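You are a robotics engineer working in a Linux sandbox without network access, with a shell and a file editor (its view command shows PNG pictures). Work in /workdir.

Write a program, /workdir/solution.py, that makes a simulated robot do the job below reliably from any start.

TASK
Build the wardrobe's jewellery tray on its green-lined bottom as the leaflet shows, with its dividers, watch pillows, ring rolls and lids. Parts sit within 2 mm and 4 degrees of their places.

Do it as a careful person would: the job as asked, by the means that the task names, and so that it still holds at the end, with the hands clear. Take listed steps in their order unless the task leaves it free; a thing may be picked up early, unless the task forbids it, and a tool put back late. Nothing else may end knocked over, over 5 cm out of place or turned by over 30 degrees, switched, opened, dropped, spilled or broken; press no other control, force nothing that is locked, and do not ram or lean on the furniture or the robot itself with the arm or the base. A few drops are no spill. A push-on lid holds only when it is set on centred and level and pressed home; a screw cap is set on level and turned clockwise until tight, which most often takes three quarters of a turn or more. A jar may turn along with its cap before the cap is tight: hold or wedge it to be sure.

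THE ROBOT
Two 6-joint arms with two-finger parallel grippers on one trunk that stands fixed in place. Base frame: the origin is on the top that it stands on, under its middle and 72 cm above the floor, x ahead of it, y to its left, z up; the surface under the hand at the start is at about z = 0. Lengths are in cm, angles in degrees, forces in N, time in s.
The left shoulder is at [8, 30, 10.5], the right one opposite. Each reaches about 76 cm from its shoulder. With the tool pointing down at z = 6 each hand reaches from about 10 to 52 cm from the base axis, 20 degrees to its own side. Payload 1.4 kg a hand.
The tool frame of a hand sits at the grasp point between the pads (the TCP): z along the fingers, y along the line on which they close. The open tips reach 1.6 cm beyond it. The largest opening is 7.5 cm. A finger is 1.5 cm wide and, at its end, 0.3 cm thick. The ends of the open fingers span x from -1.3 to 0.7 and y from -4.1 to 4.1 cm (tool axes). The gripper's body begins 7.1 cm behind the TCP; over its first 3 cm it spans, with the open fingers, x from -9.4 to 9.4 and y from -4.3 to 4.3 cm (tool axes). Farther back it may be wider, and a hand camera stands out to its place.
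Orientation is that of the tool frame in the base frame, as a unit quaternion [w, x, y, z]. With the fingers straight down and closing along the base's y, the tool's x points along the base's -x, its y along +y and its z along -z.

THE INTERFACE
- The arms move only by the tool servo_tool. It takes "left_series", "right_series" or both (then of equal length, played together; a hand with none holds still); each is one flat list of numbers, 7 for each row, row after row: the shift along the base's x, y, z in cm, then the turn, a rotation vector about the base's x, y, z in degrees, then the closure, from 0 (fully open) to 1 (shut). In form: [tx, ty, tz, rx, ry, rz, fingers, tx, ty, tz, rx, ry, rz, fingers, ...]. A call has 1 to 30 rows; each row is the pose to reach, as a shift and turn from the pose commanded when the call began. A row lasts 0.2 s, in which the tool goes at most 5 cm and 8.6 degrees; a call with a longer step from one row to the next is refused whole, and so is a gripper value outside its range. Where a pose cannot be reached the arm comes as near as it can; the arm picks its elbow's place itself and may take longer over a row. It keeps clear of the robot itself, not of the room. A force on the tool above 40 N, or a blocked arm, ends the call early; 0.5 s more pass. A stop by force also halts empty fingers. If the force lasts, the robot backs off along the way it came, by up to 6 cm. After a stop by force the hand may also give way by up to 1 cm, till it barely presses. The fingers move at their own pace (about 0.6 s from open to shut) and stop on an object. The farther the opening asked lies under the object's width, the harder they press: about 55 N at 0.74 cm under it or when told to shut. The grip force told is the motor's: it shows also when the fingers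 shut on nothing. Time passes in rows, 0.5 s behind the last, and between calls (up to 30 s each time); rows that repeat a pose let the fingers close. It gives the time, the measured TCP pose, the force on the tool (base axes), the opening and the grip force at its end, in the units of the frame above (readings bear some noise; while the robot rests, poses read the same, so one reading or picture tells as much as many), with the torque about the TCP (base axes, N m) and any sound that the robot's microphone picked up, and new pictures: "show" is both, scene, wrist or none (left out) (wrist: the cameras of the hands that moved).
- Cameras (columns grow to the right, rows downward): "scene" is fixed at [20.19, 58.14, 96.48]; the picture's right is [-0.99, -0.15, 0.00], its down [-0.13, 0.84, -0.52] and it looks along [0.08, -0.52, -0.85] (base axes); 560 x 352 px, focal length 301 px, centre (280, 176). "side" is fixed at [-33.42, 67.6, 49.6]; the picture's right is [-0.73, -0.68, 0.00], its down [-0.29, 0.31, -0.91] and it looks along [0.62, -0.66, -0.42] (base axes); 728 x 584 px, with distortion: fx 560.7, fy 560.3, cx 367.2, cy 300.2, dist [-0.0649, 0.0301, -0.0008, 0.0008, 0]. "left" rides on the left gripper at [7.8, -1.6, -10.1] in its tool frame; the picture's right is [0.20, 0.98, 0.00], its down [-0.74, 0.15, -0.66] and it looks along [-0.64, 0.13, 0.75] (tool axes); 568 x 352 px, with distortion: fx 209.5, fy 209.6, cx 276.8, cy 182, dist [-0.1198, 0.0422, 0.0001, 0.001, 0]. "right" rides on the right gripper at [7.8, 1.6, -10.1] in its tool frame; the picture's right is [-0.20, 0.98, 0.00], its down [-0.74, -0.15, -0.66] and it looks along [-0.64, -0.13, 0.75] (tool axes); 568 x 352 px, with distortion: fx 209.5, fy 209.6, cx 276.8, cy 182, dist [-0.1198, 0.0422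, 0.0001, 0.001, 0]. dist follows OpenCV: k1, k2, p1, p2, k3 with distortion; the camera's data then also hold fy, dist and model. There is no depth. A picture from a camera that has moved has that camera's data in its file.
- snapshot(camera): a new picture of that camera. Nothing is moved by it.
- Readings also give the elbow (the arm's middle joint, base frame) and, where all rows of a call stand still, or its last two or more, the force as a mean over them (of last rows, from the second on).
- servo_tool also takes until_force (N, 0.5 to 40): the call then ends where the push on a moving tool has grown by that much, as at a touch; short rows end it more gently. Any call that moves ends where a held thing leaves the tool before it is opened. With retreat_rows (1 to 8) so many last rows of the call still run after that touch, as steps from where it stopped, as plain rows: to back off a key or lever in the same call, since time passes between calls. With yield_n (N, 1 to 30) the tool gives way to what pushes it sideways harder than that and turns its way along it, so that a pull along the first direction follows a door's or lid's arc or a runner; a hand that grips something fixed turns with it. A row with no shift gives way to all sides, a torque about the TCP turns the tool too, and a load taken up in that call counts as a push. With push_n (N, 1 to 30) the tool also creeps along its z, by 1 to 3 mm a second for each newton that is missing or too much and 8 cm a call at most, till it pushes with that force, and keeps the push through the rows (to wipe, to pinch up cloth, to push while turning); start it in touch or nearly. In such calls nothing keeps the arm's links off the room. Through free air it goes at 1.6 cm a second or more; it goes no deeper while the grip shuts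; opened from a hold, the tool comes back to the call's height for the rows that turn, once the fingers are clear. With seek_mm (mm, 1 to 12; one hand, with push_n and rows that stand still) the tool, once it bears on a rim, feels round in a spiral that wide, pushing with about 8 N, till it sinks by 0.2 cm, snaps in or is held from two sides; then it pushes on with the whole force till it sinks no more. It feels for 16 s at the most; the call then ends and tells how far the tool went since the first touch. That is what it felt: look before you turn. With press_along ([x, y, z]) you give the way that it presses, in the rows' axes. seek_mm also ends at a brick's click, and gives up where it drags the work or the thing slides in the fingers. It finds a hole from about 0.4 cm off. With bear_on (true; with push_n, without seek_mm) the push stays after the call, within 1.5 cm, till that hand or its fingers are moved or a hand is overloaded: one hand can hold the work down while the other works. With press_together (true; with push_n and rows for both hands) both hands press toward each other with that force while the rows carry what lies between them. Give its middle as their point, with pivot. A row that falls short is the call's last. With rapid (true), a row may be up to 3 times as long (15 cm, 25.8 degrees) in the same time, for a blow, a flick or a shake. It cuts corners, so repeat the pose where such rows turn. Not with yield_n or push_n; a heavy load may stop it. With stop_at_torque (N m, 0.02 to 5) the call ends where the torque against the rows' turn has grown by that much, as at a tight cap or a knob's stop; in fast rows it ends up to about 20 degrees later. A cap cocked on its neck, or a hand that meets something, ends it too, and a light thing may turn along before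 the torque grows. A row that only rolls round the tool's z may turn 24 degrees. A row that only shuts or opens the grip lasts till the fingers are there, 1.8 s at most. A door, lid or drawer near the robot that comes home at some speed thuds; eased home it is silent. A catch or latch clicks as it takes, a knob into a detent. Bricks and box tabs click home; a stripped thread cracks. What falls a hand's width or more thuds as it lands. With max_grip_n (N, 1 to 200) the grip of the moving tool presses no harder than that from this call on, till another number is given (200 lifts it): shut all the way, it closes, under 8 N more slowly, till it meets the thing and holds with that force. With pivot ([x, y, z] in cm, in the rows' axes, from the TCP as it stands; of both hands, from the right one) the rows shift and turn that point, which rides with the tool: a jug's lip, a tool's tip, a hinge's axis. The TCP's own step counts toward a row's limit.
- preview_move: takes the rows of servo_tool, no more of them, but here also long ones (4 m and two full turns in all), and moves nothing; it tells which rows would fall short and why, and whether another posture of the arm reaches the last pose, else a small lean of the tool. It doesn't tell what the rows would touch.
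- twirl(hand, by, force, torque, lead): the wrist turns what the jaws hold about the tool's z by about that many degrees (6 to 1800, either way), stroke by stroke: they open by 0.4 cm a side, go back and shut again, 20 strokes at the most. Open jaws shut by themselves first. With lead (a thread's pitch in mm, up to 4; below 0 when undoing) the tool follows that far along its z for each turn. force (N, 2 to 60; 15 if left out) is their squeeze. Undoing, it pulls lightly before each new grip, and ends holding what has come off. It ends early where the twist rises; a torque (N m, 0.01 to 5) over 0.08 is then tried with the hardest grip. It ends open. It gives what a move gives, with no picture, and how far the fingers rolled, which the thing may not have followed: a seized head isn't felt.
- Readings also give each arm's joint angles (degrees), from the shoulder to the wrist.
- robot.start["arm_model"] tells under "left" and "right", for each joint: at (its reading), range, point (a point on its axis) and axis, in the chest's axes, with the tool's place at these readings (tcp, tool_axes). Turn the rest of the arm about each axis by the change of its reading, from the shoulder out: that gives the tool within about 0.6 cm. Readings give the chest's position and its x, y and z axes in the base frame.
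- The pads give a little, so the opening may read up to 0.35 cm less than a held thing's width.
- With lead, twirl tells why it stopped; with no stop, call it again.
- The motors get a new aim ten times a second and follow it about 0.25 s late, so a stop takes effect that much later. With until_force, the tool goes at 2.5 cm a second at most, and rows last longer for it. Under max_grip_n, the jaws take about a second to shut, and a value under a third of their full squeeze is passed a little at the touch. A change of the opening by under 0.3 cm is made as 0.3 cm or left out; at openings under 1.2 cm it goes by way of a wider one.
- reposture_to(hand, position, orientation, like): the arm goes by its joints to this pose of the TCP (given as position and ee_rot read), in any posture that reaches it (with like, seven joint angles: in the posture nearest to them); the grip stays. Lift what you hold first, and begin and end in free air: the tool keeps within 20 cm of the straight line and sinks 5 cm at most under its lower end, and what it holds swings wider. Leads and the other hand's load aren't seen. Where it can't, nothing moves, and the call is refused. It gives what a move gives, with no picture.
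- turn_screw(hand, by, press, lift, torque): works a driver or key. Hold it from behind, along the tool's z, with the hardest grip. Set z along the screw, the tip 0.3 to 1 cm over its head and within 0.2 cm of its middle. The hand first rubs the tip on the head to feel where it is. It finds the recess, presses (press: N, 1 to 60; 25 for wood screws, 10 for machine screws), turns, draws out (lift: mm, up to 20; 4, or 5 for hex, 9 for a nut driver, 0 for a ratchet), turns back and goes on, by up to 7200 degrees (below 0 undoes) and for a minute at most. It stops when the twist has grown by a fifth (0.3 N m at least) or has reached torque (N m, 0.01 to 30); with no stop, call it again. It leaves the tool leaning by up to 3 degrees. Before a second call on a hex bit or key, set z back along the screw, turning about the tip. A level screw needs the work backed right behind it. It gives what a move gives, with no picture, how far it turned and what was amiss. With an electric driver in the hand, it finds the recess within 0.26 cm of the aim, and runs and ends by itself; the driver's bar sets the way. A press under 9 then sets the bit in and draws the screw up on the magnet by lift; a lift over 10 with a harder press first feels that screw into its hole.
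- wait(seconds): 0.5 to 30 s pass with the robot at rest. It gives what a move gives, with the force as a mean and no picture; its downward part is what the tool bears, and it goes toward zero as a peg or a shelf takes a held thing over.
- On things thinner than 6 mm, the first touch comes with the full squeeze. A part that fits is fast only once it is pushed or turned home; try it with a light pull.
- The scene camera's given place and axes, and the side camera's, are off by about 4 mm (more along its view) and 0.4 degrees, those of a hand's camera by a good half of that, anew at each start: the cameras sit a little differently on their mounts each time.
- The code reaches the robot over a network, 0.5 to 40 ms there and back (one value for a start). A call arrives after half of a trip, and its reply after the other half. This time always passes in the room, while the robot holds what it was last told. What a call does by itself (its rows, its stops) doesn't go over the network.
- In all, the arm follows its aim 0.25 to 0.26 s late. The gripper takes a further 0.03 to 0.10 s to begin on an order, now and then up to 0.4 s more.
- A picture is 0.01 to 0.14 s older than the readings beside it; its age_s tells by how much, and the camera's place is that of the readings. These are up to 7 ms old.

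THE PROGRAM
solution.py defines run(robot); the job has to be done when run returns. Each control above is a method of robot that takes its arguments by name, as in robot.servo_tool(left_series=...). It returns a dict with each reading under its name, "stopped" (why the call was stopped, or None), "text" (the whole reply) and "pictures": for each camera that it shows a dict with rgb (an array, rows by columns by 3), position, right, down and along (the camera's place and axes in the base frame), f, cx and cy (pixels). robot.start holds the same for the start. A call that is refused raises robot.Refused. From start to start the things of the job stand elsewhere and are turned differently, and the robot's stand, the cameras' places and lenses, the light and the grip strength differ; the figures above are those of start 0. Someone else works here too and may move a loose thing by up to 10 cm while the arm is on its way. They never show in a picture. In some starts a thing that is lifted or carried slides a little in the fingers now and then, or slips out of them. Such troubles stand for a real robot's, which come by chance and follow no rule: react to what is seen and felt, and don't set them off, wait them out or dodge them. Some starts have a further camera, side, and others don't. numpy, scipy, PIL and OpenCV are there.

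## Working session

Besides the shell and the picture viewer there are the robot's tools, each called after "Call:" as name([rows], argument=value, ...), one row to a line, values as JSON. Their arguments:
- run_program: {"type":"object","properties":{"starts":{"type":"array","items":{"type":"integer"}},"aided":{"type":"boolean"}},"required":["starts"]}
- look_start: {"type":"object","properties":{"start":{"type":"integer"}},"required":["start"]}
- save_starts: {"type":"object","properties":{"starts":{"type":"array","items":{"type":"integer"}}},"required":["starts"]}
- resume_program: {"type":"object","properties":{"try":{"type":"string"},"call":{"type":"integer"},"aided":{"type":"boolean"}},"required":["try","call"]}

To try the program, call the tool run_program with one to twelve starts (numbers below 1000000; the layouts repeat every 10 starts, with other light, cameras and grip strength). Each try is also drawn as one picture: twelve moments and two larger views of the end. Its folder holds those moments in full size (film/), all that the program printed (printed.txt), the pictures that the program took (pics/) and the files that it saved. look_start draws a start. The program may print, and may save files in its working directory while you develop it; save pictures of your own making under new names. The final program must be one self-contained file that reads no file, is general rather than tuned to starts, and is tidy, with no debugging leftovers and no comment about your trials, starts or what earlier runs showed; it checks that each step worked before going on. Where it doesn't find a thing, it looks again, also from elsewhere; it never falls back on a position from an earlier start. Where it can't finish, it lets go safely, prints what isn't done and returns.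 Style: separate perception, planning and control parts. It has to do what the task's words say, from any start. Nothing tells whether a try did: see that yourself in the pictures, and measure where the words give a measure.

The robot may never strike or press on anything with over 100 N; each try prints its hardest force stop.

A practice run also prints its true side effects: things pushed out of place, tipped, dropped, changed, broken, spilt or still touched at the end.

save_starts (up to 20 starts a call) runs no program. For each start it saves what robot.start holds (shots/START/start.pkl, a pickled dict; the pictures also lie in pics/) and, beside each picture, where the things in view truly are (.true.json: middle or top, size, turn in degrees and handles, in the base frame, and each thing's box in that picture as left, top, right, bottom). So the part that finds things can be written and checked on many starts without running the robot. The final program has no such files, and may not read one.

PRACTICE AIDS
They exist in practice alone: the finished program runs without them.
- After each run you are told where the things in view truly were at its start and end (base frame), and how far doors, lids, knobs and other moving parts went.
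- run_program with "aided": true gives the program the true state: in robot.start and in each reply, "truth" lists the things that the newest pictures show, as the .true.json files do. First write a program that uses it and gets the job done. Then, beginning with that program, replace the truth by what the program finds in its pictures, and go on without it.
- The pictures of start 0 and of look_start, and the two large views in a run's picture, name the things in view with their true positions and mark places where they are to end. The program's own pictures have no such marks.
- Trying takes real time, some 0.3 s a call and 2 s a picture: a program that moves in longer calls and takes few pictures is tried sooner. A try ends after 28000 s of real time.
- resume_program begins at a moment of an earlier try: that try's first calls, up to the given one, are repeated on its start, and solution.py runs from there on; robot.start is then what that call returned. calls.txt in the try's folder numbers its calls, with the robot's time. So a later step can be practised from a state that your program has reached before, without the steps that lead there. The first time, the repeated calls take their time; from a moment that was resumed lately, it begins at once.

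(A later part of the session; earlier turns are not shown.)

```bash
cd /workdir; cat src/70_job.py
```

```text
# ======================================================================================
# Control: looking around
# ======================================================================================

# Points on the robot's left whose surroundings, with those on its right, cover the arms' reach.
LOOKOUTS = np.array([(14, 54, 0), (40, 42, 0), (42, 12, 0), (14, 12, 0)], float)


class Scout:
    """Moves the cameras about for the finder."""

    def __init__(self, robot, planner, arms):
        self.robot, self.planner, self.arms = robot, planner, arms
        self.tracker, self.finder = planner.tracker, Finder(planner.tracker)
        self.visited = []

    def fixed_views(self):
        for arm in self.arms.values():
            arm.park()
        return [snapshot(self.robot, self.tracker, camera)
                for camera in self.tracker.cameras if camera not in SIDES]

    def look(self, side, target, radius, lowest, unlike):
        self.arms[other_side(side)].park()
        self.arms[side].travel(self.planner.viewpoint(side, target, radius, lowest, unlike))
        return self.arms[side].view()

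    def tour(self, targets, radius, lowest):
        """A view of each point, by the nearer hand and from where it has not lately looked."""
        views = []
        for target in targets:
            views.append(self.look(SIDES[int(target[Y] < 0)], target, radius, lowest, self.visited))
            self.visited = self.visited[-11:] + [views[-1].pose[:3, 3]]
        return views

    def tour_of_table(self):
        targets = np.vstack([LOOKOUTS, LOOKOUTS * (1, -1, 1)])
        on_table = cell_values(ndimage.binary_dilation(self.finder.table, iterations=20), targets)
        return self.tour(targets[on_table], 12, 18)

    def survey(self):
        """Finds everything for the first time."""
        views = [self.tracker.view(*item) for item in self.robot.start['pictures'].items()]
        for arm in self.arms.values():
            arm.travel(np.r_[arm.hand.joints[0], RAISED[1:]])
        views += self.fixed_views()
        self.finder.glance(views)
        views += self.tour_of_table()
        self.finder.first_look(views)
        self.finder.take_stock(views, [AT_REST])
        self.finder.glance(views)
        if self.tracker.lost(*KIT, *HOLDERS):
            self.finder.take_stock(views[-8:] + self.tour_of_table(), [AT_REST])

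    def search(self, point):
        """Finds out what has changed around a point, and looks elsewhere for what is gone."""
        views = []
        for more in (lambda: self.tour([point * (1, 1, 0)] * 3, 11, 14) + self.fixed_views(),
                     self.tour_of_table):
            views += more()
            self.finder.sift(views, .5)
            if self.tracker.lost(*KIT, *HOLDERS):
                self.finder.take_stock(views, [AT_REST, TUMBLED])
            if not self.tracker.lost(*KIT):
                break


# ======================================================================================
# Control: the job
# ======================================================================================

MOST_STEPS, MOST_TROUBLES = 120, 25


class Builder:
    """Does, step by step, whatever brings the tray nearer to being done."""

    def __init__(self, robot):
        self.robot, self.tracker = robot, Tracker(robot.start)
        self.planner = Planner(self.tracker)
        self.arms = {side: Arm(robot, self.planner, side) for side in SIDES}
        self.scout = Scout(robot, self.planner, self.arms)
        self.finder = self.scout.finder
        self.focus, self.home = self.tracker.tray, set()
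        self.troubles, self.setbacks, self.upset = 0, 0, False

    def jobs(self):
        """The kinds and places that are still empty, in the leaflet's order."""
        return [(kind, place) for kind, places in PLACES.items() for place in places
                if not any(body.place is not None and norm((body.place - place)[:3, 3]) < .1
                           for body in self.tracker.all(kind))]

    def route(self, kind):
        places = [place for wanted, place in self.jobs() if wanted == kind]
        return Route(self.planner, self.finder.bare_table, kind, places)

    def confirm(self, arm, body, amounts):
        """Makes sure that a part is where it is thought to be. Tells whether it also lies the
        way round that it was thought to."""
        view = arm.view()
        if self.tracker.refit(view, body, amounts)[body].poor:
            if not body.parent:
                self.tracker.lose(body)
            raise Trouble(f'the {body.kind} is not where it was')
        return not (body.kind in BOARDS and body.parent is not self.tracker.tray
                    and self.finder.turn_right(body, [view]))

    def reach_for(self, arm, body, grasp):
        """Brings the open fingers round a part, unless it proves to lie another way round."""
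        arm.opening, self.focus = grasp.opening, body
        before = grasp.pose @ shift(z=-5 if body.is_held else -grasp.depth)
        arm.travel_over(body.pose @ before, () if body.is_held else (5, 3.5, 2, 1))
        if not self.confirm(arm, body, (.05, .4) if body.parent else (.4, 1.2)):
            return False
        for goal, tolerance in ((before, .4), (grasp.pose, .15)):
            for _ in range(3):
                arm.settle_at(body.pose @ goal)
                if not self.confirm(arm, body, (.02, .4)):
                    arm.withdraw(4)
                    return False
                if norm((inv(arm.hand.pose) @ body.pose @ goal)[:2, 3]) < tolerance:
                    break
        return True

    def take(self, side, body, grasp):
        arm = self.arms[side]
        self.arms[other_side(side)].park()
        if self.reach_for(arm, body, grasp):
            arm.close_on(body, grasp)
            arm.take_over(body)
            arm.lift()
            arm.check_hold()

    def stand(self, arm, spot):
        """Sets a held part down on the table."""
        body = arm.load
        arm.travel_over(spot @ inv(body.value), (5, 3.5, 2.2))
        arm.check_hold()
        arm.settle_at(shift(z=.8) @ spot @ inv(body.value))
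        arm.check_hold(.02)
        arm.ease_to(shift(z=-.4) @ spot @ inv(body.value), .3, 4, touching=True)
        arm.let_go(None, arm.grasp.opening - arm.grasp.width)
        feet = apply(inv(spot), spot[:3, 3] * (1, 1, 0) + grid((-2, 2), (-2, 2), (0,)))
        self.tracker.constrain(body, None, feet, Z, 0, .1)
        arm.withdraw(arm.grasp.depth + 1)
        self.confirm(arm, body, (.1, .5))

    def hand_over(self, giver, offer, grasp):
        body, taker = giver.load, self.arms[other_side(giver.side)]
        giver.travel_over(offer @ inv(body.value), ())
        giver.settle_at(giver.aim())
        giver.check_hold()
        if self.reach_for(taker, body, grasp):
            taker.close_on(body, grasp)
            taker.take_over(body)
            giver.grip(giver.grasp.opening)
            giver.withdraw(5)
            taker.check_hold()

    def put_aside(self, arm):
        """Sets a held part down wherever there is room."""
        body = arm.load
        spot = self.route(body.kind).spot(arm.side, body, arm.grasp._replace(pose=inv(body.value)), True)
        self.stand(arm, arm.taken_from if spot is None else spot)

    def fit(self, arm, seat):
        body = arm.load
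        self.home.discard(body)
        if (BoardFitting if body.kind in BOARDS else BlockFitting)(arm, seat).run():
            self.home.add(body)
            self.inspect(arm, body)
        self.setbacks = 0

    def inspect(self, arm, body):
        """Looks from another side whether a part, and all the others, sit in their places."""
        tracker = self.tracker
        view = self.scout.look(arm.side, (body.middle + tracker.tray.middle) / 2, 7, 12,
                               [tracker.cameras[arm.side].pose[:3, 3]])
        tracker.unsettle(tracker.tray, .05)
        for part, seen in tracker.refit(view, body, (0, .3, .8)).items():
            if part.parent is tracker.tray and part.kind not in CUSHIONS:
                seat = tracker.seat_of(part)
                if seat is None or seen.expected * (.5 - seen.share) > 4 \
                        or part is body and seen.expected > 15 and seen.poor:
                    tracker.unsettle(part, .3)
                    raise Trouble(f'a {part.kind} does not sit in its place')
                if rise(part.kind, part.value, seat) > .3:
                    self.home.discard(part)

    def press(self, body):
        """Presses a part home, by the arm that is at hand if it can."""
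        route = Route(self.planner, None, body.kind, [body.place])
        options = [(grasp.cost + 3 * arm.is_parked(), side, grasp) for side, arm in self.arms.items()
                   for grasp in route.fitting[side][:1]]
        self.home.add(body)
        if options:
            _, side, grasp = min(options, key=lambda option: option[0])
            self.arms[other_side(side)].park()
            self.focus = body
            if not press_home(self.arms[side], body, next(route.fittings(side, [grasp]))[1], grasp):
                self.tracker.lose(body)
                raise Trouble(f'a {body.kind} does not lie in its place')
            if body.kind not in CUSHIONS:
                self.inspect(self.arms[side], body)

    def advance(self, arm, kind):
        """Brings a held part one step nearer to its place, or sets it down to take it anew."""
        body = arm.load
        self.arms[other_side(arm.side)].park()
        step = body.kind == kind and arm.setbacks < 2 and self.route(kind).next_step(
            arm.side, body, arm.grasp._replace(pose=inv(body.value)))
        if not step:
            self.setbacks += 1
            self.put_aside(arm)
        elif step.action == STAND:
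            self.stand(arm, step.pose)
        elif step.action == PASS:
            self.hand_over(arm, step.pose, step.grasp)
        else:
            self.fit(arm, step.pose)

    def pull_tray(self):
        """Pulls the tray by one of its walls to where the arms reach its empty places."""
        plan = plan_pull(self.planner, self.finder.table, self.jobs()) \
            or plan_pull(self.planner, self.finder.table, self.jobs()[:1])
        if not plan:
            raise Trouble('the tray is out of reach')
        side, wall, grasp, step = plan
        arm, tray = self.arms[side], self.tracker.tray
        self.arms[other_side(side)].park()
        self.reach_for(arm, wall, grasp)
        arm.close_on(wall, grasp)
        start, origin, way, drawn = arm.aim(), tray.middle, step / norm(step), 0
        try:
            while drawn < norm(step) + 5 and (rest := norm(step) - (tray.middle - origin) @ way) > .4:
                before, drawn = arm.hand.pose, drawn + np.clip(rest, 1, 3)
                arm.ease_to(pose(drawn * way) @ start, .3, 3, touching=True)
                tray.value = shift(*(arm.hand.pose - before)[:2, 3]) @ tray.value
                self.tracker.unsettle(wall, .05)
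                self.confirm(arm, tray, (.3, 1))
        finally:
            arm.relax()
            arm.grip(arm.hand.opening + 1.5)
        arm.withdraw(4)
        self.confirm(arm, tray, (.1, .5))

    def recover(self):
        """Gets the hands clear and finds out how things lie now."""
        point = self.focus.middle if self.focus.known else self.tracker.tray.middle
        for arm in sorted(self.arms.values(), key=lambda arm: arm.load is not None):
            arm.setbacks += 1
            arm.get_clear()
        self.scout.search(point)
        self.upset = False

    def unpressed(self):
        """The parts that lie in their seats but are not known to be home."""
        seated = [body for body in self.tracker.bodies if body.place is not None]
        self.home &= set(seated)
        return [body for body in seated if body not in self.home]

    def step(self):
        loaded = [arm for arm in self.arms.values() if arm.load]
        if self.unpressed() and not loaded:
            return self.press(self.unpressed()[0])
        kind = self.jobs()[0][0]
        loose = [body for body in self.tracker.all(kind) if body.place is None]
        if not self.tracker.tray.known or not (loaded or loose):
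            raise Trouble(f'a {kind if self.tracker.tray.known else BOTTOM} is missing')
        if loaded:
            self.advance(loaded[0], kind)
        elif not self.route(kind).is_open():
            self.pull_tray()
        elif pick := self.route(kind).pick(loose, 2 * self.setbacks):
            self.take(*pick)
        else:
            raise Trouble(f'no {kind} is within reach')

    def build(self):
        for _ in range(MOST_STEPS):
            try:
                if self.upset:
                    self.recover()
                self.tracker.note_places()
                if not self.jobs() and not self.unpressed():
                    return
                self.step()
            except Exception as trouble:
                print(f'Trouble: {trouble}.')
                self.troubles, self.setbacks, self.upset = self.troubles + 1, self.setbacks + 1, True
                if self.troubles > MOST_TROUBLES:
                    return

    def clear_away(self):
        """Leaves the hands empty and out of the way."""
        for arm in self.arms.values():
            for action in (arm.get_clear, lambda: arm.load and self.put_aside(arm), arm.park):
                try:
                    action()
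                except Exception as trouble:
                    print(f'Trouble: {trouble}.')


def run(robot):
    builder = Builder(robot)
    builder.scout.survey()
    builder.build()
    builder.clear_away()
    undone = [kind for kind, _ in builder.jobs()]
    print(f'Not in place: {", ".join(undone)}.' if undone else 'The tray is built.')
```

```bash
cd /workdir; cat src/35_tracker.py
```

```text
# ======================================================================================
# Perception: tracking the things, the hands and the cameras in one Kalman filter
# ======================================================================================

class Frame:
    """A pose that is estimated relative to its parent's."""

    def __init__(self, tracker, value, spread, parent=None):
        self.value, self.parent = value, parent
        self.slot = tracker.enrol(self, spread)

    def moved(self, value, step):
        return nudge(value, step)

    @property
    def pose(self):
        return self.parent.pose @ self.value if self.parent else self.value

    def jacobian(self, size):
        """The frame's twist about the base origin for a change of each state."""
        J = self.parent.jacobian(size) if self.parent else np.zeros((6, size))
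        axes = self.parent.pose[:3, :3] if self.parent else np.eye(3)
        J[:, self.slot] += screws(axes, self.pose[:3, 3])
        return J


class Body(Frame):
    """A thing in the room."""

    def __init__(self, tracker, kind):
        super().__init__(tracker, np.eye(4), np.zeros(6))
        self.kind, self.shape = kind, SHAPES[kind]
        self.known, self.place = False, None
        self.evidence = np.zeros(4)     # for each way round that a board may be

    @property
    def middle(self):
        return apply(self.pose, self.shape.middle)

    @property
    def is_held(self):
        return isinstance(self.parent, Hand)


class Hand(Frame):
    """Where a tool truly is: the motors' readings, corrected by errors that are estimated."""
    BASE, OFFSET, SAG, PLAY = slice(0, 6), slice(6, 12), slice(12, 15), slice(15, 21)
    PLAY_SPREAD = np.array([.13, .07, .07, .08, .1, .12])

    def __init__(self, tracker, start, side):
        spread = np.r_[1, 1, .4, .8, .8, .8, [2] * 6, [.6] * 3, self.PLAY_SPREAD]
        super().__init__(tracker, np.zeros(len(spread)), spread)
        self.side, self.chain = side, Chain(start, side)
        self.joints = self.chain.inverse(read_pose(start, side))
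        self.opening = start[side + '_gripper_width']

    def moved(self, value, step):
        return value + step

    def levers(self, q):
        """How far the hand's weight is out from each pitch joint, in arm lengths."""
        links = self.chain.links(q * (0, 1, 1, 1, 1, 1))
        weight = links[5][..., X, 3] + 3 * links[5][..., X, Z]
        return np.stack([weight - link[..., X, 3] for link in links[1:4]], -1) / 30

    def bend(self, q):
        """How far the joints lie from their readings, but for their play."""
        return self.value[self.OFFSET] + (self.value[self.SAG] * self.levers(q)) @ np.eye(6)[1:4]

    def stand(self):
        """How the whole arm is displaced."""
        return nudge(pose(self.chain.base), self.value[self.BASE]) @ pose(-self.chain.base)

    def true_joints(self):
        return self.joints + self.bend(self.joints) + self.value[self.PLAY]

    @property
    def pose(self):
        return self.stand() @ self.chain.forward(self.true_joints())

    def readings_for(self, poses):
        """The joint readings at which the tool truly has these poses."""
        q = self.chain.inverse(inv(self.stand()) @ poses)
        return q - self.bend(q - self.value[self.OFFSET])

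    def pose_at(self, q):
        """The true tool pose at joint readings."""
        return self.stand() @ self.chain.forward(q + self.bend(q))

    def balls_at(self, q):
        return apply(self.stand(), self.chain.balls(q + self.bend(q)))

    def jacobian(self, size):
        links = self.stand() @ np.array(self.chain.links(self.true_joints())[:6])
        axes = links[range(6), :3, (Z, Y, Y, Y, X, Z)] * np.array([-1, 1, 1, 1, -1, -1])[:, None]
        joints = np.c_[np.radians(np.cross(links[:, :3, 3], axes)), axes].T
        J = np.zeros((6, size))
        J[:, self.slot] = np.c_[screws(np.eye(3), links[0, :3, 3]), joints,
                                joints[:, 1:4] * self.levers(self.joints), joints]
        return J


class Support(namedtuple('Support', 'expected share expected_along share_along')):
    """How many edge points of a body a view should show and the share that it does; and the
    same for those points that tell where it is along its length."""

    @property
    def poor(self):
        return self.share < .35 or self.expected_along > 8 and self.share_along < .2

    @property
    def good(self):
        return self.share > .7 and (self.expected_along < 8 or self.share_along > .45)


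def support_of(edges, index, axis):
    worth = edges.worth * (edges.owner == index)
    along = worth * ((edges.slopes @ axis) ** 2 > .3 * (edges.slopes ** 2).sum(1))
    return Support(*[v for w in (worth, along) for v in (w.sum(), w @ edges.met / (w.sum() + 1e-9))])


def pooled(supports):
    counts, shares = np.array(supports).reshape(-1, 2, 2).T
    return Support(*np.c_[counts.sum(1), (counts * shares).sum(1) / (counts.sum(1) + 1e-9)].ravel())


def best_shift(scores, start, basis, rng):
    """The mix of the basis' columns, each with a unit prior, that moves edge points from
    their start offsets onto the best scores. Narrows down a cloud of random mixes."""
    rows, middle = np.arange(len(scores))[:, None], scores.shape[1] // 2
    cloud = 1.4 * rng.normal(size=(basis.shape[1], 1500))
    sizes = norm(basis, axis=0) / np.sqrt(len(scores)) + 1e-6
    for blur in np.geomspace(max(1, .3 * norm(sizes)), .8, 4):
        width = int(6 * blur)
        bell = np.exp(-.5 * (np.arange(-width, width + 1) / (2 * blur)) ** 2)
        smooth = ndimage.grey_dilation(np.log(scores + 1e-3), structure=np.log(bell)[None])
        where = np.rint(middle + 2 * (start[:, None] + basis @ cloud)).astype(int)
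        merit = np.exp(smooth)[rows, np.clip(where, 0, 2 * middle)].sum(0) \
            / np.sqrt(len(scores)) - .15 * (cloud ** 2).sum(0)
        elite = cloud[:, np.argsort(-merit)[:30]]
        spread = np.minimum(.6, .7 * blur / sizes)[:, None]
        cloud = np.c_[elite, np.tile(elite, 20) + spread * rng.normal(size=(len(elite), 600))]
    return elite[:, 0]


class Tracker:
    """Fits the models of all things to the edges in each new picture."""

    def __init__(self, start):
        self.covariance, self.frames = np.zeros((0, 0)), []
        self.stock = [Body(self, kind) for kind in SHAPES for _ in range(1 + (kind in PLACES))]
        self.hands = {side: Hand(self, start, side) for side in SIDES}
        self.cameras, self.lenses, self.whites = {}, {}, {}
        for name, picture in start['pictures'].items():
            if name in SIDES:
                mount = inv(read_pose(start, name)) @ camera_pose(picture)
                self.cameras[name] = Frame(self, mount, [.2] * 3 + [.25] * 3, self.hands[name])
                lens = self.lenses[name] = View(picture, [])
                lens.pose = np.eye(4)
                lens.hide(alone(gripper_shape(name, FULL_OPENING), inv(mount)))
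            else:
                self.cameras[name] = Frame(self, camera_pose(picture), [.5] * 3 + [.35] * 3)

    @property
    def size(self):
        return len(self.covariance)

    @property
    def bodies(self):
        """The things whose places are known."""
        return [body for body in self.stock if body.known and getattr(body.parent, 'known', True)]

    @property
    def resting(self):
        return [body for body in self.bodies if not body.is_held]

    def all(self, kind):
        return [body for body in self.bodies if body.kind == kind]

    @property
    def tray(self):
        return next(body for body in self.stock if body.kind == BOTTOM)

    def whole(self, kind):
        """The shape of a kind of thing; the tray's with the parts that are in it."""
        parts = [body for body in self.stock if body.parent is self.tray and kind == BOTTOM]
        more = [Solid(apply(part.value, solid.cloud), solid.material)
                for part in parts for solid in part.shape.solids]
        return Shape(SHAPES[kind].solids + more) if more else SHAPES[kind]

    def held_by(self, side):
        return next((body for body in self.bodies if body.parent is self.hands[side]), None)

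    def lost(self, *kinds):
        return [body for body in self.stock if body.kind in kinds and not body.known]

    def enrol(self, frame, spread):
        slot = slice(self.size, self.size + len(spread))
        self.frames.append(frame)
        self.covariance = np.pad(self.covariance, (0, len(spread)))
        self.loosen(slot, spread)
        return slot

    def loosen(self, slot, spread):
        """Adds doubt to some states."""
        self.covariance[slot, slot] += np.diag(np.square(spread, dtype=float))

    def forget(self, slot, spread):
        """Drops all that was known of some states."""
        self.covariance[slot, :] = self.covariance[:, slot] = 0
        self.loosen(slot, spread)

    def put(self, body, value, spread, parent=None):
        """Starts anew from a guess at a body's pose."""
        body.value, body.parent, body.known, body.evidence = value, parent, True, np.zeros(4)
        self.forget(body.slot, spread)

    def lose(self, body):
        """Takes a body as gone from where it was."""
        body.value, body.parent, body.place, body.known = body.pose, None, None, False

    def attach(self, body, parent, spread):
        """Lets a body move with another frame from now on, or with none."""
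        old, T = body.jacobian(self.size), body.pose
        body.parent, body.value = parent, inv(parent.pose) @ T if parent else T
        carried = body.jacobian(self.size)
        own = carried[:, body.slot].copy()
        carried[:, body.slot] = 0
        change = np.eye(self.size)
        change[body.slot] = np.linalg.solve(own, old - carried)
        self.covariance = change @ self.covariance @ change.T
        self.loosen(body.slot, spread)

    def seat_of(self, body):
        """The seat in which a resting body lies, or None."""
        if self.tray.known and body.kind in PLACES:
            return seat_of(body.kind, inv(self.tray.pose) @ body.pose)
        return None

    def note_places(self):
        """Takes the parts that lie in a seat as belonging to the tray, and no others."""
        for body in self.resting:
            if self.tray.known and body.kind in PLACES:
                body.place = self.seat_of(body)
                self.attach(body, None if body.place is None else self.tray, np.zeros(6))

    def unsettle(self, body, amount):
        """Adds the doubt that a thing has moved: where it rests, or along the pads that hold it."""
        if body.is_held:
            swing = np.r_[np.radians(np.cross((0, 1, 0), body.value[:3, 3])), 0, 1, 0]
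            ways = np.c_[np.eye(6)[:, (X, Z)] * (2, 1), 6 * swing]
            self.covariance[body.slot, body.slot] += amount ** 2 * ways @ ways.T
        else:
            level = (1, 1, 1, 5, 5, 5) if body.parent else (1, 1, .05, .7, .7, 6)
            self.loosen(body.slot, amount * np.array(level))

    def follow(self, reply, loaded=False):
        """Takes in the readings after a move."""
        self.assume({side: (hand.chain.inverse(read_pose(reply, side)), reply[side + '_gripper_width'])
                     for side, hand in self.hands.items()}, loaded)

    def stance(self):
        return {side: (hand.joints, hand.opening) for side, hand in self.hands.items()}

    def assume(self, stance, loaded=False):
        """Sets the joints and openings of both hands; each move adds doubt."""
        for side, hand in self.hands.items():
            travel = np.abs(stance[side][0] - hand.joints).max()
            hand.joints, hand.opening = stance[side]
            if travel > .1:
                offset, play = (slice(hand.slot.start + part.start, hand.slot.start + part.stop)
                                for part in (hand.OFFSET, hand.PLAY))
                self.loosen(offset, np.full(6, .012 * np.sqrt(travel)))
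                self.forget(play, hand.PLAY_SPREAD * (2.5 if loaded else 1))
                hand.value[hand.PLAY] = 0

    def relative_rows(self, body, other, points, directions):
        """How points of a body move along directions against another frame, for each state."""
        J = body.jacobian(self.size) - (other.jacobian(self.size) if other else 0)
        return np.c_[directions, np.radians(np.cross(points, directions))] @ J

    def constrain(self, body, other, points, axis, level, spread):
        """Takes in that points of a body lie at a level on an axis of another frame."""
        frame = other.pose if other else np.eye(4)
        points = apply(body.pose, points)
        J = self.relative_rows(body, other, points, np.tile(frame[:3, axis], (len(points), 1)))
        error = apply(inv(frame), points)[:, axis] - level
        gain = self.covariance @ J.T @ inv(J @ self.covariance @ J.T + spread ** 2 * np.eye(len(J)))
        self.set_state(self.state(), -gain @ error)
        self.covariance -= gain @ J @ self.covariance

    def state(self):
        return [frame.value for frame in self.frames]

    def set_state(self, state, step):
        for frame, value in zip(self.frames, state):
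            frame.value = frame.moved(value, step[frame.slot])

    def scene(self, camera, bodies):
        """Some bodies, then the robot as it stands."""
        things, balls = [(body.shape, body.pose) for body in bodies], []
        for side, hand in self.hands.items():
            things.append((gripper_shape(side, hand.opening), hand.pose))
            arm = np.c_[hand.balls_at(hand.joints), BALL_RADII]
            balls.append(arm[LINK_BALLS[:, 0] < 3] if side == camera else arm)
        return Scene(things, np.vstack(balls + [MAST_BALLS]))

    def view(self, camera, picture):
        view = View(picture, self.whites.setdefault(camera, []))
        view.camera, view.pose, view.stance = camera, self.cameras[camera].pose, self.stance()
        self.mask(view)
        return view

    def mask(self, view):
        """Marks what the robot and its loads hide in a view."""
        view.robot = self.scene(view.camera, [body for body in self.bodies if body.is_held])
        view.hide(view.robot)

    def linearise(self, view):
        """The edges to expect in a view, and how each state would move them, in pixels."""
        camera = self.cameras[view.camera]
        view.pose = camera.pose
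        edges = expected_edges(view, self.scene(view.camera, self.bodies), len(self.bodies))
        if edges is None:
            return None, None
        edges.slopes, J = view.slopes(edges), np.zeros((len(edges.uv), self.size))
        for index, body in enumerate(self.bodies):
            if (own := edges.owner == index).any():
                J[own] = self.relative_rows(body, camera, edges.point[own], edges.slopes[own])
        return edges, J

    def search(self, view):
        """A first step for a view: the camera and then each doubtful body is tried in many
        poses, and takes the one that meets the most edges."""
        step, rng = np.zeros(self.size), np.random.default_rng(0)
        edges, J = self.linearise(view)
        if edges is None:
            return step
        doubt = np.sqrt(np.maximum(((J @ self.covariance) * J).sum(1), 0))
        reach = int(np.clip(3 * np.percentile(doubt, 98), 3, 40))
        scores = edge_scores(view, edges, reach)[0].astype(np.float32)
        camera = self.cameras[view.camera]
        frames = [camera.parent] * bool(camera.parent) + [camera]
        groups = [(np.r_[tuple(f.slot for f in frames)], edges.worth > .5)]
        groups += [(np.r_[body.slot], (edges.worth > .5) & (edges.owner == index))
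                   for index, body in enumerate(self.bodies)]
        for states, rows in groups:
            values, vectors = np.linalg.eigh(self.covariance[np.ix_(states, states)])
            root = vectors * np.sqrt(np.maximum(values, 0))
            if rows.sum() < 6:
                continue
            u, sizes, v = np.linalg.svd(J[rows][:, states] @ root, full_matrices=False)
            if norm(sizes) / np.sqrt(rows.sum()) > 1:
                best = best_shift(scores[rows], J[rows] @ step, (u * sizes)[:, :6], rng)
                step[states] += root @ v[:6].T @ best
        return step

    def observe(self, view):
        """Fits everything to a view. Tells for each body how many edge points should show
        and what share of them does."""
        for body in self.bodies:
            self.loosen(body.slot, [.004] * 3 + [.02] * 3)
        state, prior, step = self.state(), self.covariance, self.search(view)
        support = {body: Support(0, 0, 0, 0) for body in self.bodies}
        for reach in (4, 2.5, 2):
            self.set_state(state, step)
            edges, J = self.linearise(view)
            if edges is None:
                self.set_state(state, 0 * step)
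                return support
            scores, exact = edge_scores(view, edges, reach)
            best = np.arange(len(J)), (scores * np.exp(-.8 * (exact / reach) ** 2)).argmax(1)
            trust, target = scores[best], exact[best] + J @ step
            believed = np.array([reach > 2 or s.share > .35 for s in support.values()])[edges.owner]
            weight = trust * edges.worth * believed / (1 if view.camera in SIDES else 6)
            for tolerance in np.geomspace(.7 * reach, .7, 4):
                weighted = J.T * (weight / (1 + ((J @ step - target) / tolerance) ** 2) ** 2)
                gain = np.linalg.solve(np.eye(self.size) + prior @ (weighted @ J), prior)
                step = gain @ (weighted @ target)
            edges.met = np.minimum(1, 2 * trust) * np.exp(-.5 * (J @ step - target) ** 2)
            support = {body: support_of(edges, index, body.pose[:3, X])
                       for index, body in enumerate(self.bodies)}
        self.set_state(state, step)
        self.covariance = (gain + gain.T) / 2
        for body, seen in support.items():
            if body.parent is None and body.kind != BOTTOM and seen.expected > 5:
                self.loosen(body.slot, max(0, .75 - seen.share) * np.array([.6, .6, 0, 0, 0, 3]))
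        view.pose, view.edges = self.cameras[view.camera].pose, edges
        return support

    def refit(self, view, body, amounts):
        """Fits everything to a view, granting that one body has moved by ever greater amounts
        for as long as it fits badly. Keeps the least amount that fits about as well as any."""
        state, prior, fits = self.state(), self.covariance, []
        for amount in amounts:
            self.set_state(state, np.zeros(self.size))
            self.covariance = prior.copy()
            self.unsettle(body, amount)
            support = self.observe(view)
            fits.append((support[body].share - .08 * len(fits), self.state(), self.covariance, support))
            if support[body].good:
                break
        _, state, self.covariance, support = max(fits, key=lambda fit: fit[0])
        self.set_state(state, np.zeros(self.size))
        view.pose = self.cameras[view.camera].pose
        return support

    def review(self, views):
        """Fits everything to earlier views, those that show the most first. Tells for each body
        how all of them together support it."""
        now, kept = self.stance(), self.covariance.copy()

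        def worth(view):
            self.assume(view.stance)
            edges = self.linearise(view)[0]
            return view.camera not in SIDES, 0 if edges is None else edges.worth.sum()

        order, supports = sorted(views, key=worth, reverse=True), []
        self.covariance = kept
        for view in order:
            self.assume(view.stance)
            supports.append(self.observe(view))
            self.mask(view)
        self.assume(now)
        return {body: pooled([support[body] for support in supports]) for body in self.bodies}
```

```bash
cd /workdir; cat src/60_arm.py src/10_kit.py
```

```text
# ======================================================================================
# Control: one arm
# ======================================================================================

ROW_SHIFT, ROW_TURN = 4.3, 7.5      # the longest step from one row to the next
GRIP_FORCE = {ROLL: 12, PILLOW: 12}

# Shaking the joints by this much from row to row frees them from their friction.
SHAKE = np.array([.6, 1.4, -1.4, .9, .8, .8])


def row_lengths(poses, start):
    """How far poses are from a start, in longest rows."""
    turns = Rotation.from_matrix(poses[:, :3, :3] @ start[:3, :3].T).magnitude()
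    return np.maximum(norm(poses[:, :3, 3] - start[:3, 3], axis=1) / ROW_SHIFT,
                      np.degrees(turns) / ROW_TURN)


def snapshot(robot, tracker, camera):
    return tracker.view(camera, robot.snapshot(camera=camera)['pictures'][camera])


class Arm:
    """Moves a tool to where it truly has to be, grips, and looks through its camera."""

    def __init__(self, robot, planner, side):
        self.robot, self.planner, self.side = robot, planner, side
        self.tracker, self.hand = planner.tracker, planner.tracker.hands[side]
        self.commanded, self.opening = read_pose(robot.start, side), self.hand.opening
        self.grasp, self.taken_from, self.setbacks = None, None, 0

    @property
    def load(self):
        return self.tracker.held_by(self.side)

    def posture(self):
        """The posture last commanded."""
        return self.hand.chain.inverse(self.commanded)

    def aim(self):
        """The true pose that the last command stands for."""
        return self.hand.pose_at(self.posture())

    def play(self, postures, touching=False, **options):
        """Runs through postures, a row for each or more where it takes that."""
        poses, last = [], self.commanded
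        for T in self.hand.chain.forward(np.clip(postures, *(self.hand.chain.limits + (.2, -.2)).T)):
            count = int(row_lengths(T[None], last)[0] - 1e-3) + 1
            poses += list(between(last, T, np.linspace(0, 1, count + 1)[1:]))
            last = T
        closure = float(np.clip(1 - self.opening / FULL_OPENING, 0, 1))
        while poses:
            steps = np.array([difference(T, self.commanded) for T in poses[:30]])
            steps = steps[np.cumsum(norm(steps[:, 3:], axis=1) > 120) == 0]
            rows = np.c_[steps, np.full(len(steps), closure)].ravel().tolist()
            reply = self.robot.servo_tool(**{self.side + '_series': rows}, show='none', **options)
            self.tracker.follow(reply, touching)
            self.commanded, poses = poses[len(steps) - 1], poses[len(steps):]
            if reply['stopped'] or 'out of reach' in reply['text']:
                self.commanded = read_pose(reply, self.side)
                raise Trouble(f'the {self.side} arm was stopped: {reply["stopped"] or "out of reach"}')

    def postures_for(self, poses):
        q, margin = self.planner.reach(self.side, np.asarray(poses))
        if margin.min() < -.8:
            raise Trouble(f'the {self.side} arm does not reach')
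        return q

    def travel(self, goal):
        """Goes to a posture by a clear way."""
        way = self.planner.path(self.side, goal)
        poses, last, stops = self.hand.chain.forward(way), self.commanded, []
        while not stops or stops[-1] < len(way) - 1:
            first = stops[-1] + 1 if stops else 0
            pace = min(1, .3 + .25 * len(stops), .3 + .06 * (len(way) - first))
            within = np.cumsum(row_lengths(poses[first:], last) > pace) == 0
            stops.append(first + max(0, within.sum() - 1))
            last = poses[stops[-1]]
        self.play(way[stops])

    def travel_over(self, T, heights):
        """Goes by a clear way to above a pose, by the first of some heights that it reaches."""
        self.travel(self.postures_for(self.planner.highest(self.side, T, heights)))

    def is_parked(self):
        return np.abs(self.hand.joints - self.planner.rest(self.side)).max() < 5

    def park(self):
        if not self.is_parked():
            self.travel(self.planner.rest(self.side))

    def lead(self, poses, touching=True):
        """Leads the tool through poses, a row for each, with the joints shaken loose."""
        q = self.postures_for(poses)
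        swings = np.linspace(*(.7, .4) if touching else (1, .25), len(q)) * (-1) ** np.arange(len(q))
        self.play(np.vstack([q + np.outer(swings, SHAKE), q[-1]]), touching)

    def ease_to(self, T, pace=.8, rows_to_settle=1, touching=False):
        """Goes straight to a pose, by so many cm a row."""
        step = difference(T, self.aim())
        count = 1 + int(max(norm(step[:3]), norm(step[3:]) / 4) / pace)
        shares = np.r_[np.linspace(0, 1, count + 1)[1:], np.ones(rows_to_settle)]
        self.lead(between(self.aim(), T, shares), touching)

    def settle_at(self, T):
        """Comes to rest at a pose in free air; later commands make up for how far it fell short."""
        self.ease_to(T, rows_to_settle=8)
        self.commanded = self.hand.chain.forward(.4 * self.posture() + .6 * self.hand.joints)

    def relax(self):
        """Stops pressing on whatever the hand touches."""
        self.ease_to(self.hand.pose, rows_to_settle=3, touching=True)

    def lift(self, heights=(7, 6, 5, 3.5, 2.2)):
        self.ease_to(self.planner.highest(self.side, self.aim(), heights))

    def withdraw(self, distance):
        """Draws the fingers back along themselves, as far as the arm allows."""
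        self.ease_to(self.planner.first_reached(self.side, [
            self.aim() @ shift(z=-share * distance) for share in (1, .8, .6, .4, 0)]))

    def grip(self, opening, **options):
        self.opening = min(opening, FULL_OPENING)
        self.play([self.posture()] * 4, **options)

    def view(self):
        return snapshot(self.robot, self.tracker, self.side)

    def close_on(self, body, grasp):
        """Grips a part that is between the fingers."""
        soft = body.kind in GRIP_FORCE
        self.grip(0, max_grip_n=GRIP_FORCE.get(body.kind, 200))
        if abs(self.hand.opening - grasp.width + .15) > (.9 if soft else .35):
            raise Trouble(f'the fingers missed the {body.kind}')
        self.grasp, self.taken_from, self.setbacks = grasp, body.pose, 0

    def take_over(self, body):
        """Takes the gripped part as moving with the hand, and as lying square between the pads."""
        on_knob = body.kind == LID and self.grasp.use != PASS
        self.tracker.attach(body, self.hand, [.1, .5, .05, 5, .5, .5 if on_knob else 4])
        between_pads = [(0, 0, 0), (0, 0, 4)] if on_knob else \
            apply(squared(self.grasp).pose, [(0, 0, 2), (-4, 0, -2), (4, 0, -2)])
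        self.tracker.constrain(body, self.hand, between_pads, Y, 0,
                               .08 if body.kind in GRIP_FORCE else .015)
        body.place = None

    def is_empty(self):
        return self.hand.opening < self.grasp.width / 2

    def check_hold(self, slip=.07):
        """Looks how the part lies between the fingers now, where it may have slipped so far."""
        body = self.load
        if self.is_empty():
            raise Trouble(f'the {body.kind} has slipped out')
        support = self.tracker.refit(self.view(), body, (slip, .3, 1))
        if support[body].poor:
            raise Trouble(f'the {body.kind} has shifted in the fingers')
        return support

    def let_go(self, parent, spare):
        """Opens the fingers by so much; the part then stays with another frame, or with none."""
        self.tracker.attach(self.load, parent, [.1, .1, .2, 1, 1, 1])
        self.grip(self.hand.opening + spare)

    def get_clear(self):
        """Gets out of whatever the hand was at, with its part if it still has it."""
        self.grip(self.opening)
        if self.load and self.is_empty():
            self.tracker.lose(self.load)
        if not self.load and self.opening == 0:
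            self.grip(self.hand.opening + 1)
        if self.load:
            self.lift()
        elif not self.is_parked():
            self.withdraw(4)


# ======================================================================================
# Models: the kit
# ======================================================================================

TABLE, WALNUT, GREEN, PINE, RED, CREAM, BRASS, UNKNOWN = range(8)


class Solid:
    """A convex piece of one material; a smooth one has no edges but its outline."""

    def __init__(self, cloud, material, smooth=False):
        hull = ConvexHull(cloud)
        self.material, self.smooth = material, smooth
        self.cloud = hull.points[hull.vertices]
        self.planes = np.unique(hull.equations.round(5), axis=0)
        self.low, self.high = self.cloud.min(0), self.cloud.max(0)

    def distance(self, points):
        """How far points are outside a box or a wedge; below zero inside."""
        beyond = points @ self.planes[:, :3].T + self.planes[:, 3]
        return norm(np.maximum(beyond, 0), axis=-1) + np.minimum(beyond.max(-1), 0)


def box(x, y, z, material):
    """A box from three ranges; a single number is a size about the origin."""
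    return Solid(grid(*[(-r / 2, r / 2) if np.isscalar(r) else r for r in (x, y, z)]), material)


def peg(x, y, rings, material):
    angles = np.linspace(0, 2 * np.pi, 16, endpoint=False)
    return Solid([(x + r * np.cos(a), y + r * np.sin(a), z) for r, z in rings for a in angles],
                 material, smooth=True)


def cushion(size, radius, material):
    corner = np.array([v for v in grid(*[(0, .42, 1)] * 3) if v.max() == 1])
    corner = np.array(size) / 2 - radius + radius * corner / norm(corner, axis=1)[:, None]
    cloud = np.vstack([corner * signs for signs in grid(*[(-1, 1)] * 3)])
    return Solid(cloud + (0, 0, size[Z] / 2), material, smooth=True)


def between_cuts(length, cuts):
    """What is left of a length after cuts (middle, width) on both sides of its middle."""
    ends = sorted(s * middle + e * width / 2 for middle, width in cuts
                  for s in (-1, 1) for e in (-1, 1))
    ends = [-length / 2, *ends, length / 2]
    return list(zip(ends[::2], ends[1::2]))


class Shape:
    """Solids that form one thing, and fewer that bound it for the arms to keep clear of."""

    def __init__(self, solids, bounds=None):
        self.solids = solids
        self.low = np.min([s.low for s in solids], 0)
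        self.high = np.max([s.high for s in solids], 0)
        self.size, self.middle = self.high - self.low, (self.high + self.low) / 2
        self.bounds = bounds or [box(*zip(self.low, self.high), UNKNOWN)]

    def distance(self, points):
        return np.min([bound.distance(points) for bound in self.bounds], 0)

    @cached_property
    def edges(self, spacing=.3):
        """Rows of point and step along those edges that the joined boxes still have."""
        boxes = [s for s in self.solids if len(s.cloud) == 8 and s.material != UNKNOWN]
        rows = [np.zeros((0, 6))]
        for solid, axis, corner in itertools.product(boxes, range(3), grid((0, 1), (0, 1))):
            size, across = solid.high - solid.low, [(axis + 1) % 3, (axis + 2) % 3]
            if size[axis] < .2:
                continue
            count = max(2, int(size[axis] / spacing))
            step = np.eye(3)[axis] * size[axis] / count
            points = solid.low + np.outer(np.arange(count) + .5, step)
            points[:, across] += corner * size[across]
            around = np.full((4, count), -1)
            for materials, side in zip(around, ((-1, -1), (1, -1), (1, 1), (-1, 1))):
                probe = points.copy()
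                probe[:, across] += .004 * np.array(side)
                for other in boxes:
                    materials[((probe > other.low) & (probe < other.high)).all(1)] = other.material
            a, b, c, d = around
            level = ((a == b) & (c == d)) | ((a == d) & (b == c))
            rows.append(np.c_[points, np.tile(step, (count, 1))][~level & (around.min(0) < 0)])
        return np.unique(np.vstack(rows).round(4), axis=0)

    def corners(self):
        return grid(*zip(self.low, self.high))

    @cached_property
    def skin(self):
        """Points on the edges of the bounding box."""
        corners = self.corners()
        return np.vstack([np.linspace(a, b, 2 + int(norm(a - b) / 1.2))
                          for a, b in itertools.combinations(corners, 2) if (a != b).sum() == 1])


def wall(length, thickness, grooves):
    back, cut, front = -thickness / 2, thickness / 2 - .4, thickness / 2
    return [box(length, (back, cut), (0, 4.5), WALNUT)] + \
        [box(x, (cut, front), (0, 4.5), WALNUT) for x in between_cuts(length, grooves)]


def divider(length, notch_at, whole, notched):
    return [box(length, .6, whole, PINE)] + \
        [box(x, .6, notched, PINE) for x in between_cuts(length, [(notch_at, .68)])]


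SLOTS, SLOT_FLOOR = (-6.75, -2.25, 2.25, 6.75), .9


def holder(length):
    """A plate with two combs; the boards stand in them along its x."""
    rails = [sorted(s * np.array([length / 2 - 2.3, length / 2 - .8])) for s in (-1, 1)]
    teeth = between_cuts(17.5, [(y, 1) for y in SLOTS if y > 0])
    plate = box(length, 17.5, (0, .6), PINE)
    return Shape([plate] + [box(x, 17.5, (.6, .9), PINE) for x in rails]
                 + [box(x, y, (.9, 2.1), PINE) for x in rails for y in teeth],
                 bounds=[plate] + [box(x, 17.5, (.6, 2.1), PINE) for x in rails])


FLOOR, WALL_TOP, DIVIDER_TOP = .9, 5.4, 4.5     # heights in the tray's frame
PINS = grid((-8.5, 8.5), (-8.9, 8.9), (FLOOR + .9,))


def lined_bottom():
    plate, lining = box(27, 19, (0, FLOOR), WALNUT), box(23.7, 16.5, (FLOOR, FLOOR + .04), GREEN)
    pins = [peg(x, y, [(.3, FLOOR), (.3, top - .15), (.18, top)], PINE) for x, y, top in PINS]
    return Shape([plate, lining] + pins,
                 bounds=[plate] + [box(*zip(pin.low, pin.high), PINE) for pin in pins])


BOTTOM, LONG_WALL, SHORT_WALL, LONG_DIVIDER, SHORT_DIVIDER, ROLL, PILLOW, LID = KIT = (
    'bottom', 'long wall', 'short wall', 'long divider', 'short divider', 'ring roll',
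    'watch pillow', 'lid')
LONG_HOLDER, SHORT_HOLDER = HOLDERS = 'long holder', 'short holder'
LEAFLET = 'leaflet'
BOARDS = (LONG_WALL, SHORT_WALL, LONG_DIVIDER, SHORT_DIVIDER)
CUSHIONS = (ROLL, PILLOW)
HELD_IN = dict(zip(BOARDS, HOLDERS * 2))

# Each origin is under the thing's middle; x is along its length and grooves face +y.
SHAPES = {kind: Shape(solids) for kind, solids in {
    LONG_WALL: wall(27, 1.2, [(12.4, 1.08), (4.2, .68)]),
    SHORT_WALL: wall(17.32, 1, [(2.9, .68)]),
    LONG_DIVIDER: divider(24.52, 4.2, (0, 1.8), (1.8, 3.6)),
    SHORT_DIVIDER: divider(17.32, 2.9, (1.8, 3.6), (0, 1.8)),
    ROLL: [cushion((7.6, 2.5, 3.2), .83, RED)],
    PILLOW: [cushion((7.2, 5, 3.8), 1.1, CREAM)],
    LID: [box(7.66, 4.95, (0, .4), WALNUT), box(8.3, 4.95, (.4, 1), WALNUT),
          peg(0, 0, [(.6, 1), (.6, 2.6)], BRASS)],
}.items()}
EASEL = [Solid([(x, y, z) for x in (-21, 21) for y, z in ((-11.75, 0), (11.75, 0), (8, 23.6),
                                                          (11.75, 23.6))], UNKNOWN)]
SHAPES.update({BOTTOM: lined_bottom(), LONG_HOLDER: holder(20), SHORT_HOLDER: holder(14),
               LEAFLET: Shape(EASEL, EASEL)})


def marks(*groups):
    return np.vstack([np.c_[grid(*where), np.tile(normal, (len(grid(*where)), 1))]
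                      for *where, normal in groups])


# Points in the grooves, notches and holes that tell which way round a board is, each with the
# normal of its face.
MARKS = {
    LONG_WALL: marks(((-12.4, -4.2, 4.2, 12.4), (.6,), (.7, 2.2, 3.8), (0, 1, 0)),
                     ((-12.4, -4.2, 4.2, 12.4), (.42,), (4.5,), (0, 0, 1)),
                     ((-8.5, 8.5), (-.1, 0, .1), (0,), (0, 0, -1))),
    SHORT_WALL: marks(((-2.9, 2.9), (.5,), (.7, 2.2, 3.8), (0, 1, 0)),
                      ((-2.9, 2.9), (.32,), (4.5,), (0, 0, 1))),
    LONG_DIVIDER: marks(*[((-4.2, 4.2), (.3 * s,), (2.4, 3), (0, s, 0)) for s in (-1, 1)]),
    SHORT_DIVIDER: marks(*[((-2.9, 2.9), (.3 * s,), (.6, 1.2), (0, s, 0)) for s in (-1, 1)]),
}


def pair(x, y, z, yaw):
    return [flat(x, y, z, yaw), flat(-x, -y, z, yaw + 180)]


# The places in the tray's frame, in the leaflet's order.
PLACES = {
    LONG_WALL: pair(0, -8.9, FLOOR, 0),
    SHORT_WALL: pair(12.4, 0, FLOOR, 90),
    LONG_DIVIDER: pair(0, -2.9, FLOOR, 0),
    SHORT_DIVIDER: pair(4.2, 0, FLOOR, 90),
    ROLL: pair(0, -1.28, FLOOR, 0),
    PILLOW: pair(8.2, 0, FLOOR, 0),
    LID: pair(0, -5.75, DIVIDER_TOP - .4, 0),
}

# How far above its place a part first meets the tray.
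ENTRY = {LONG_WALL: .9, SHORT_WALL: 4.5, LONG_DIVIDER: 4.5, SHORT_DIVIDER: 4.5,
         ROLL: 3.6, PILLOW: 4.5, LID: 1.3}


def seats(kind, places):
    """The poses that a part may have in some places; a wall has its grooves inward."""
    ways = [np.eye(4)] if kind in (LONG_WALL, SHORT_WALL) else [np.eye(4), HALF_TURN]
    return [place @ way for place in places for way in ways]


def seat_of(kind, T):
    """The seat in which a part lies, going by its pose in the tray's frame, or None. A board
    may still stand high in it."""
    corners, slack = SHAPES[kind].corners(), .7 if kind in CUSHIONS else .35
    for seat in seats(kind, PLACES[kind]):
        errors = apply(T, corners) - apply(seat, corners)
        errors[:, Z] -= errors[:, Z].clip(0, .6 * ENTRY[kind] * (kind in BOARDS))
        if norm(errors, axis=1).max() < slack:
            return seat
    return None


def rise(kind, T, seat):
    """How far the highest corner of a part's underside is above a seat."""
    return apply(inv(seat) @ T, SHAPES[kind].corners()[::2])[:, Z].max()
```

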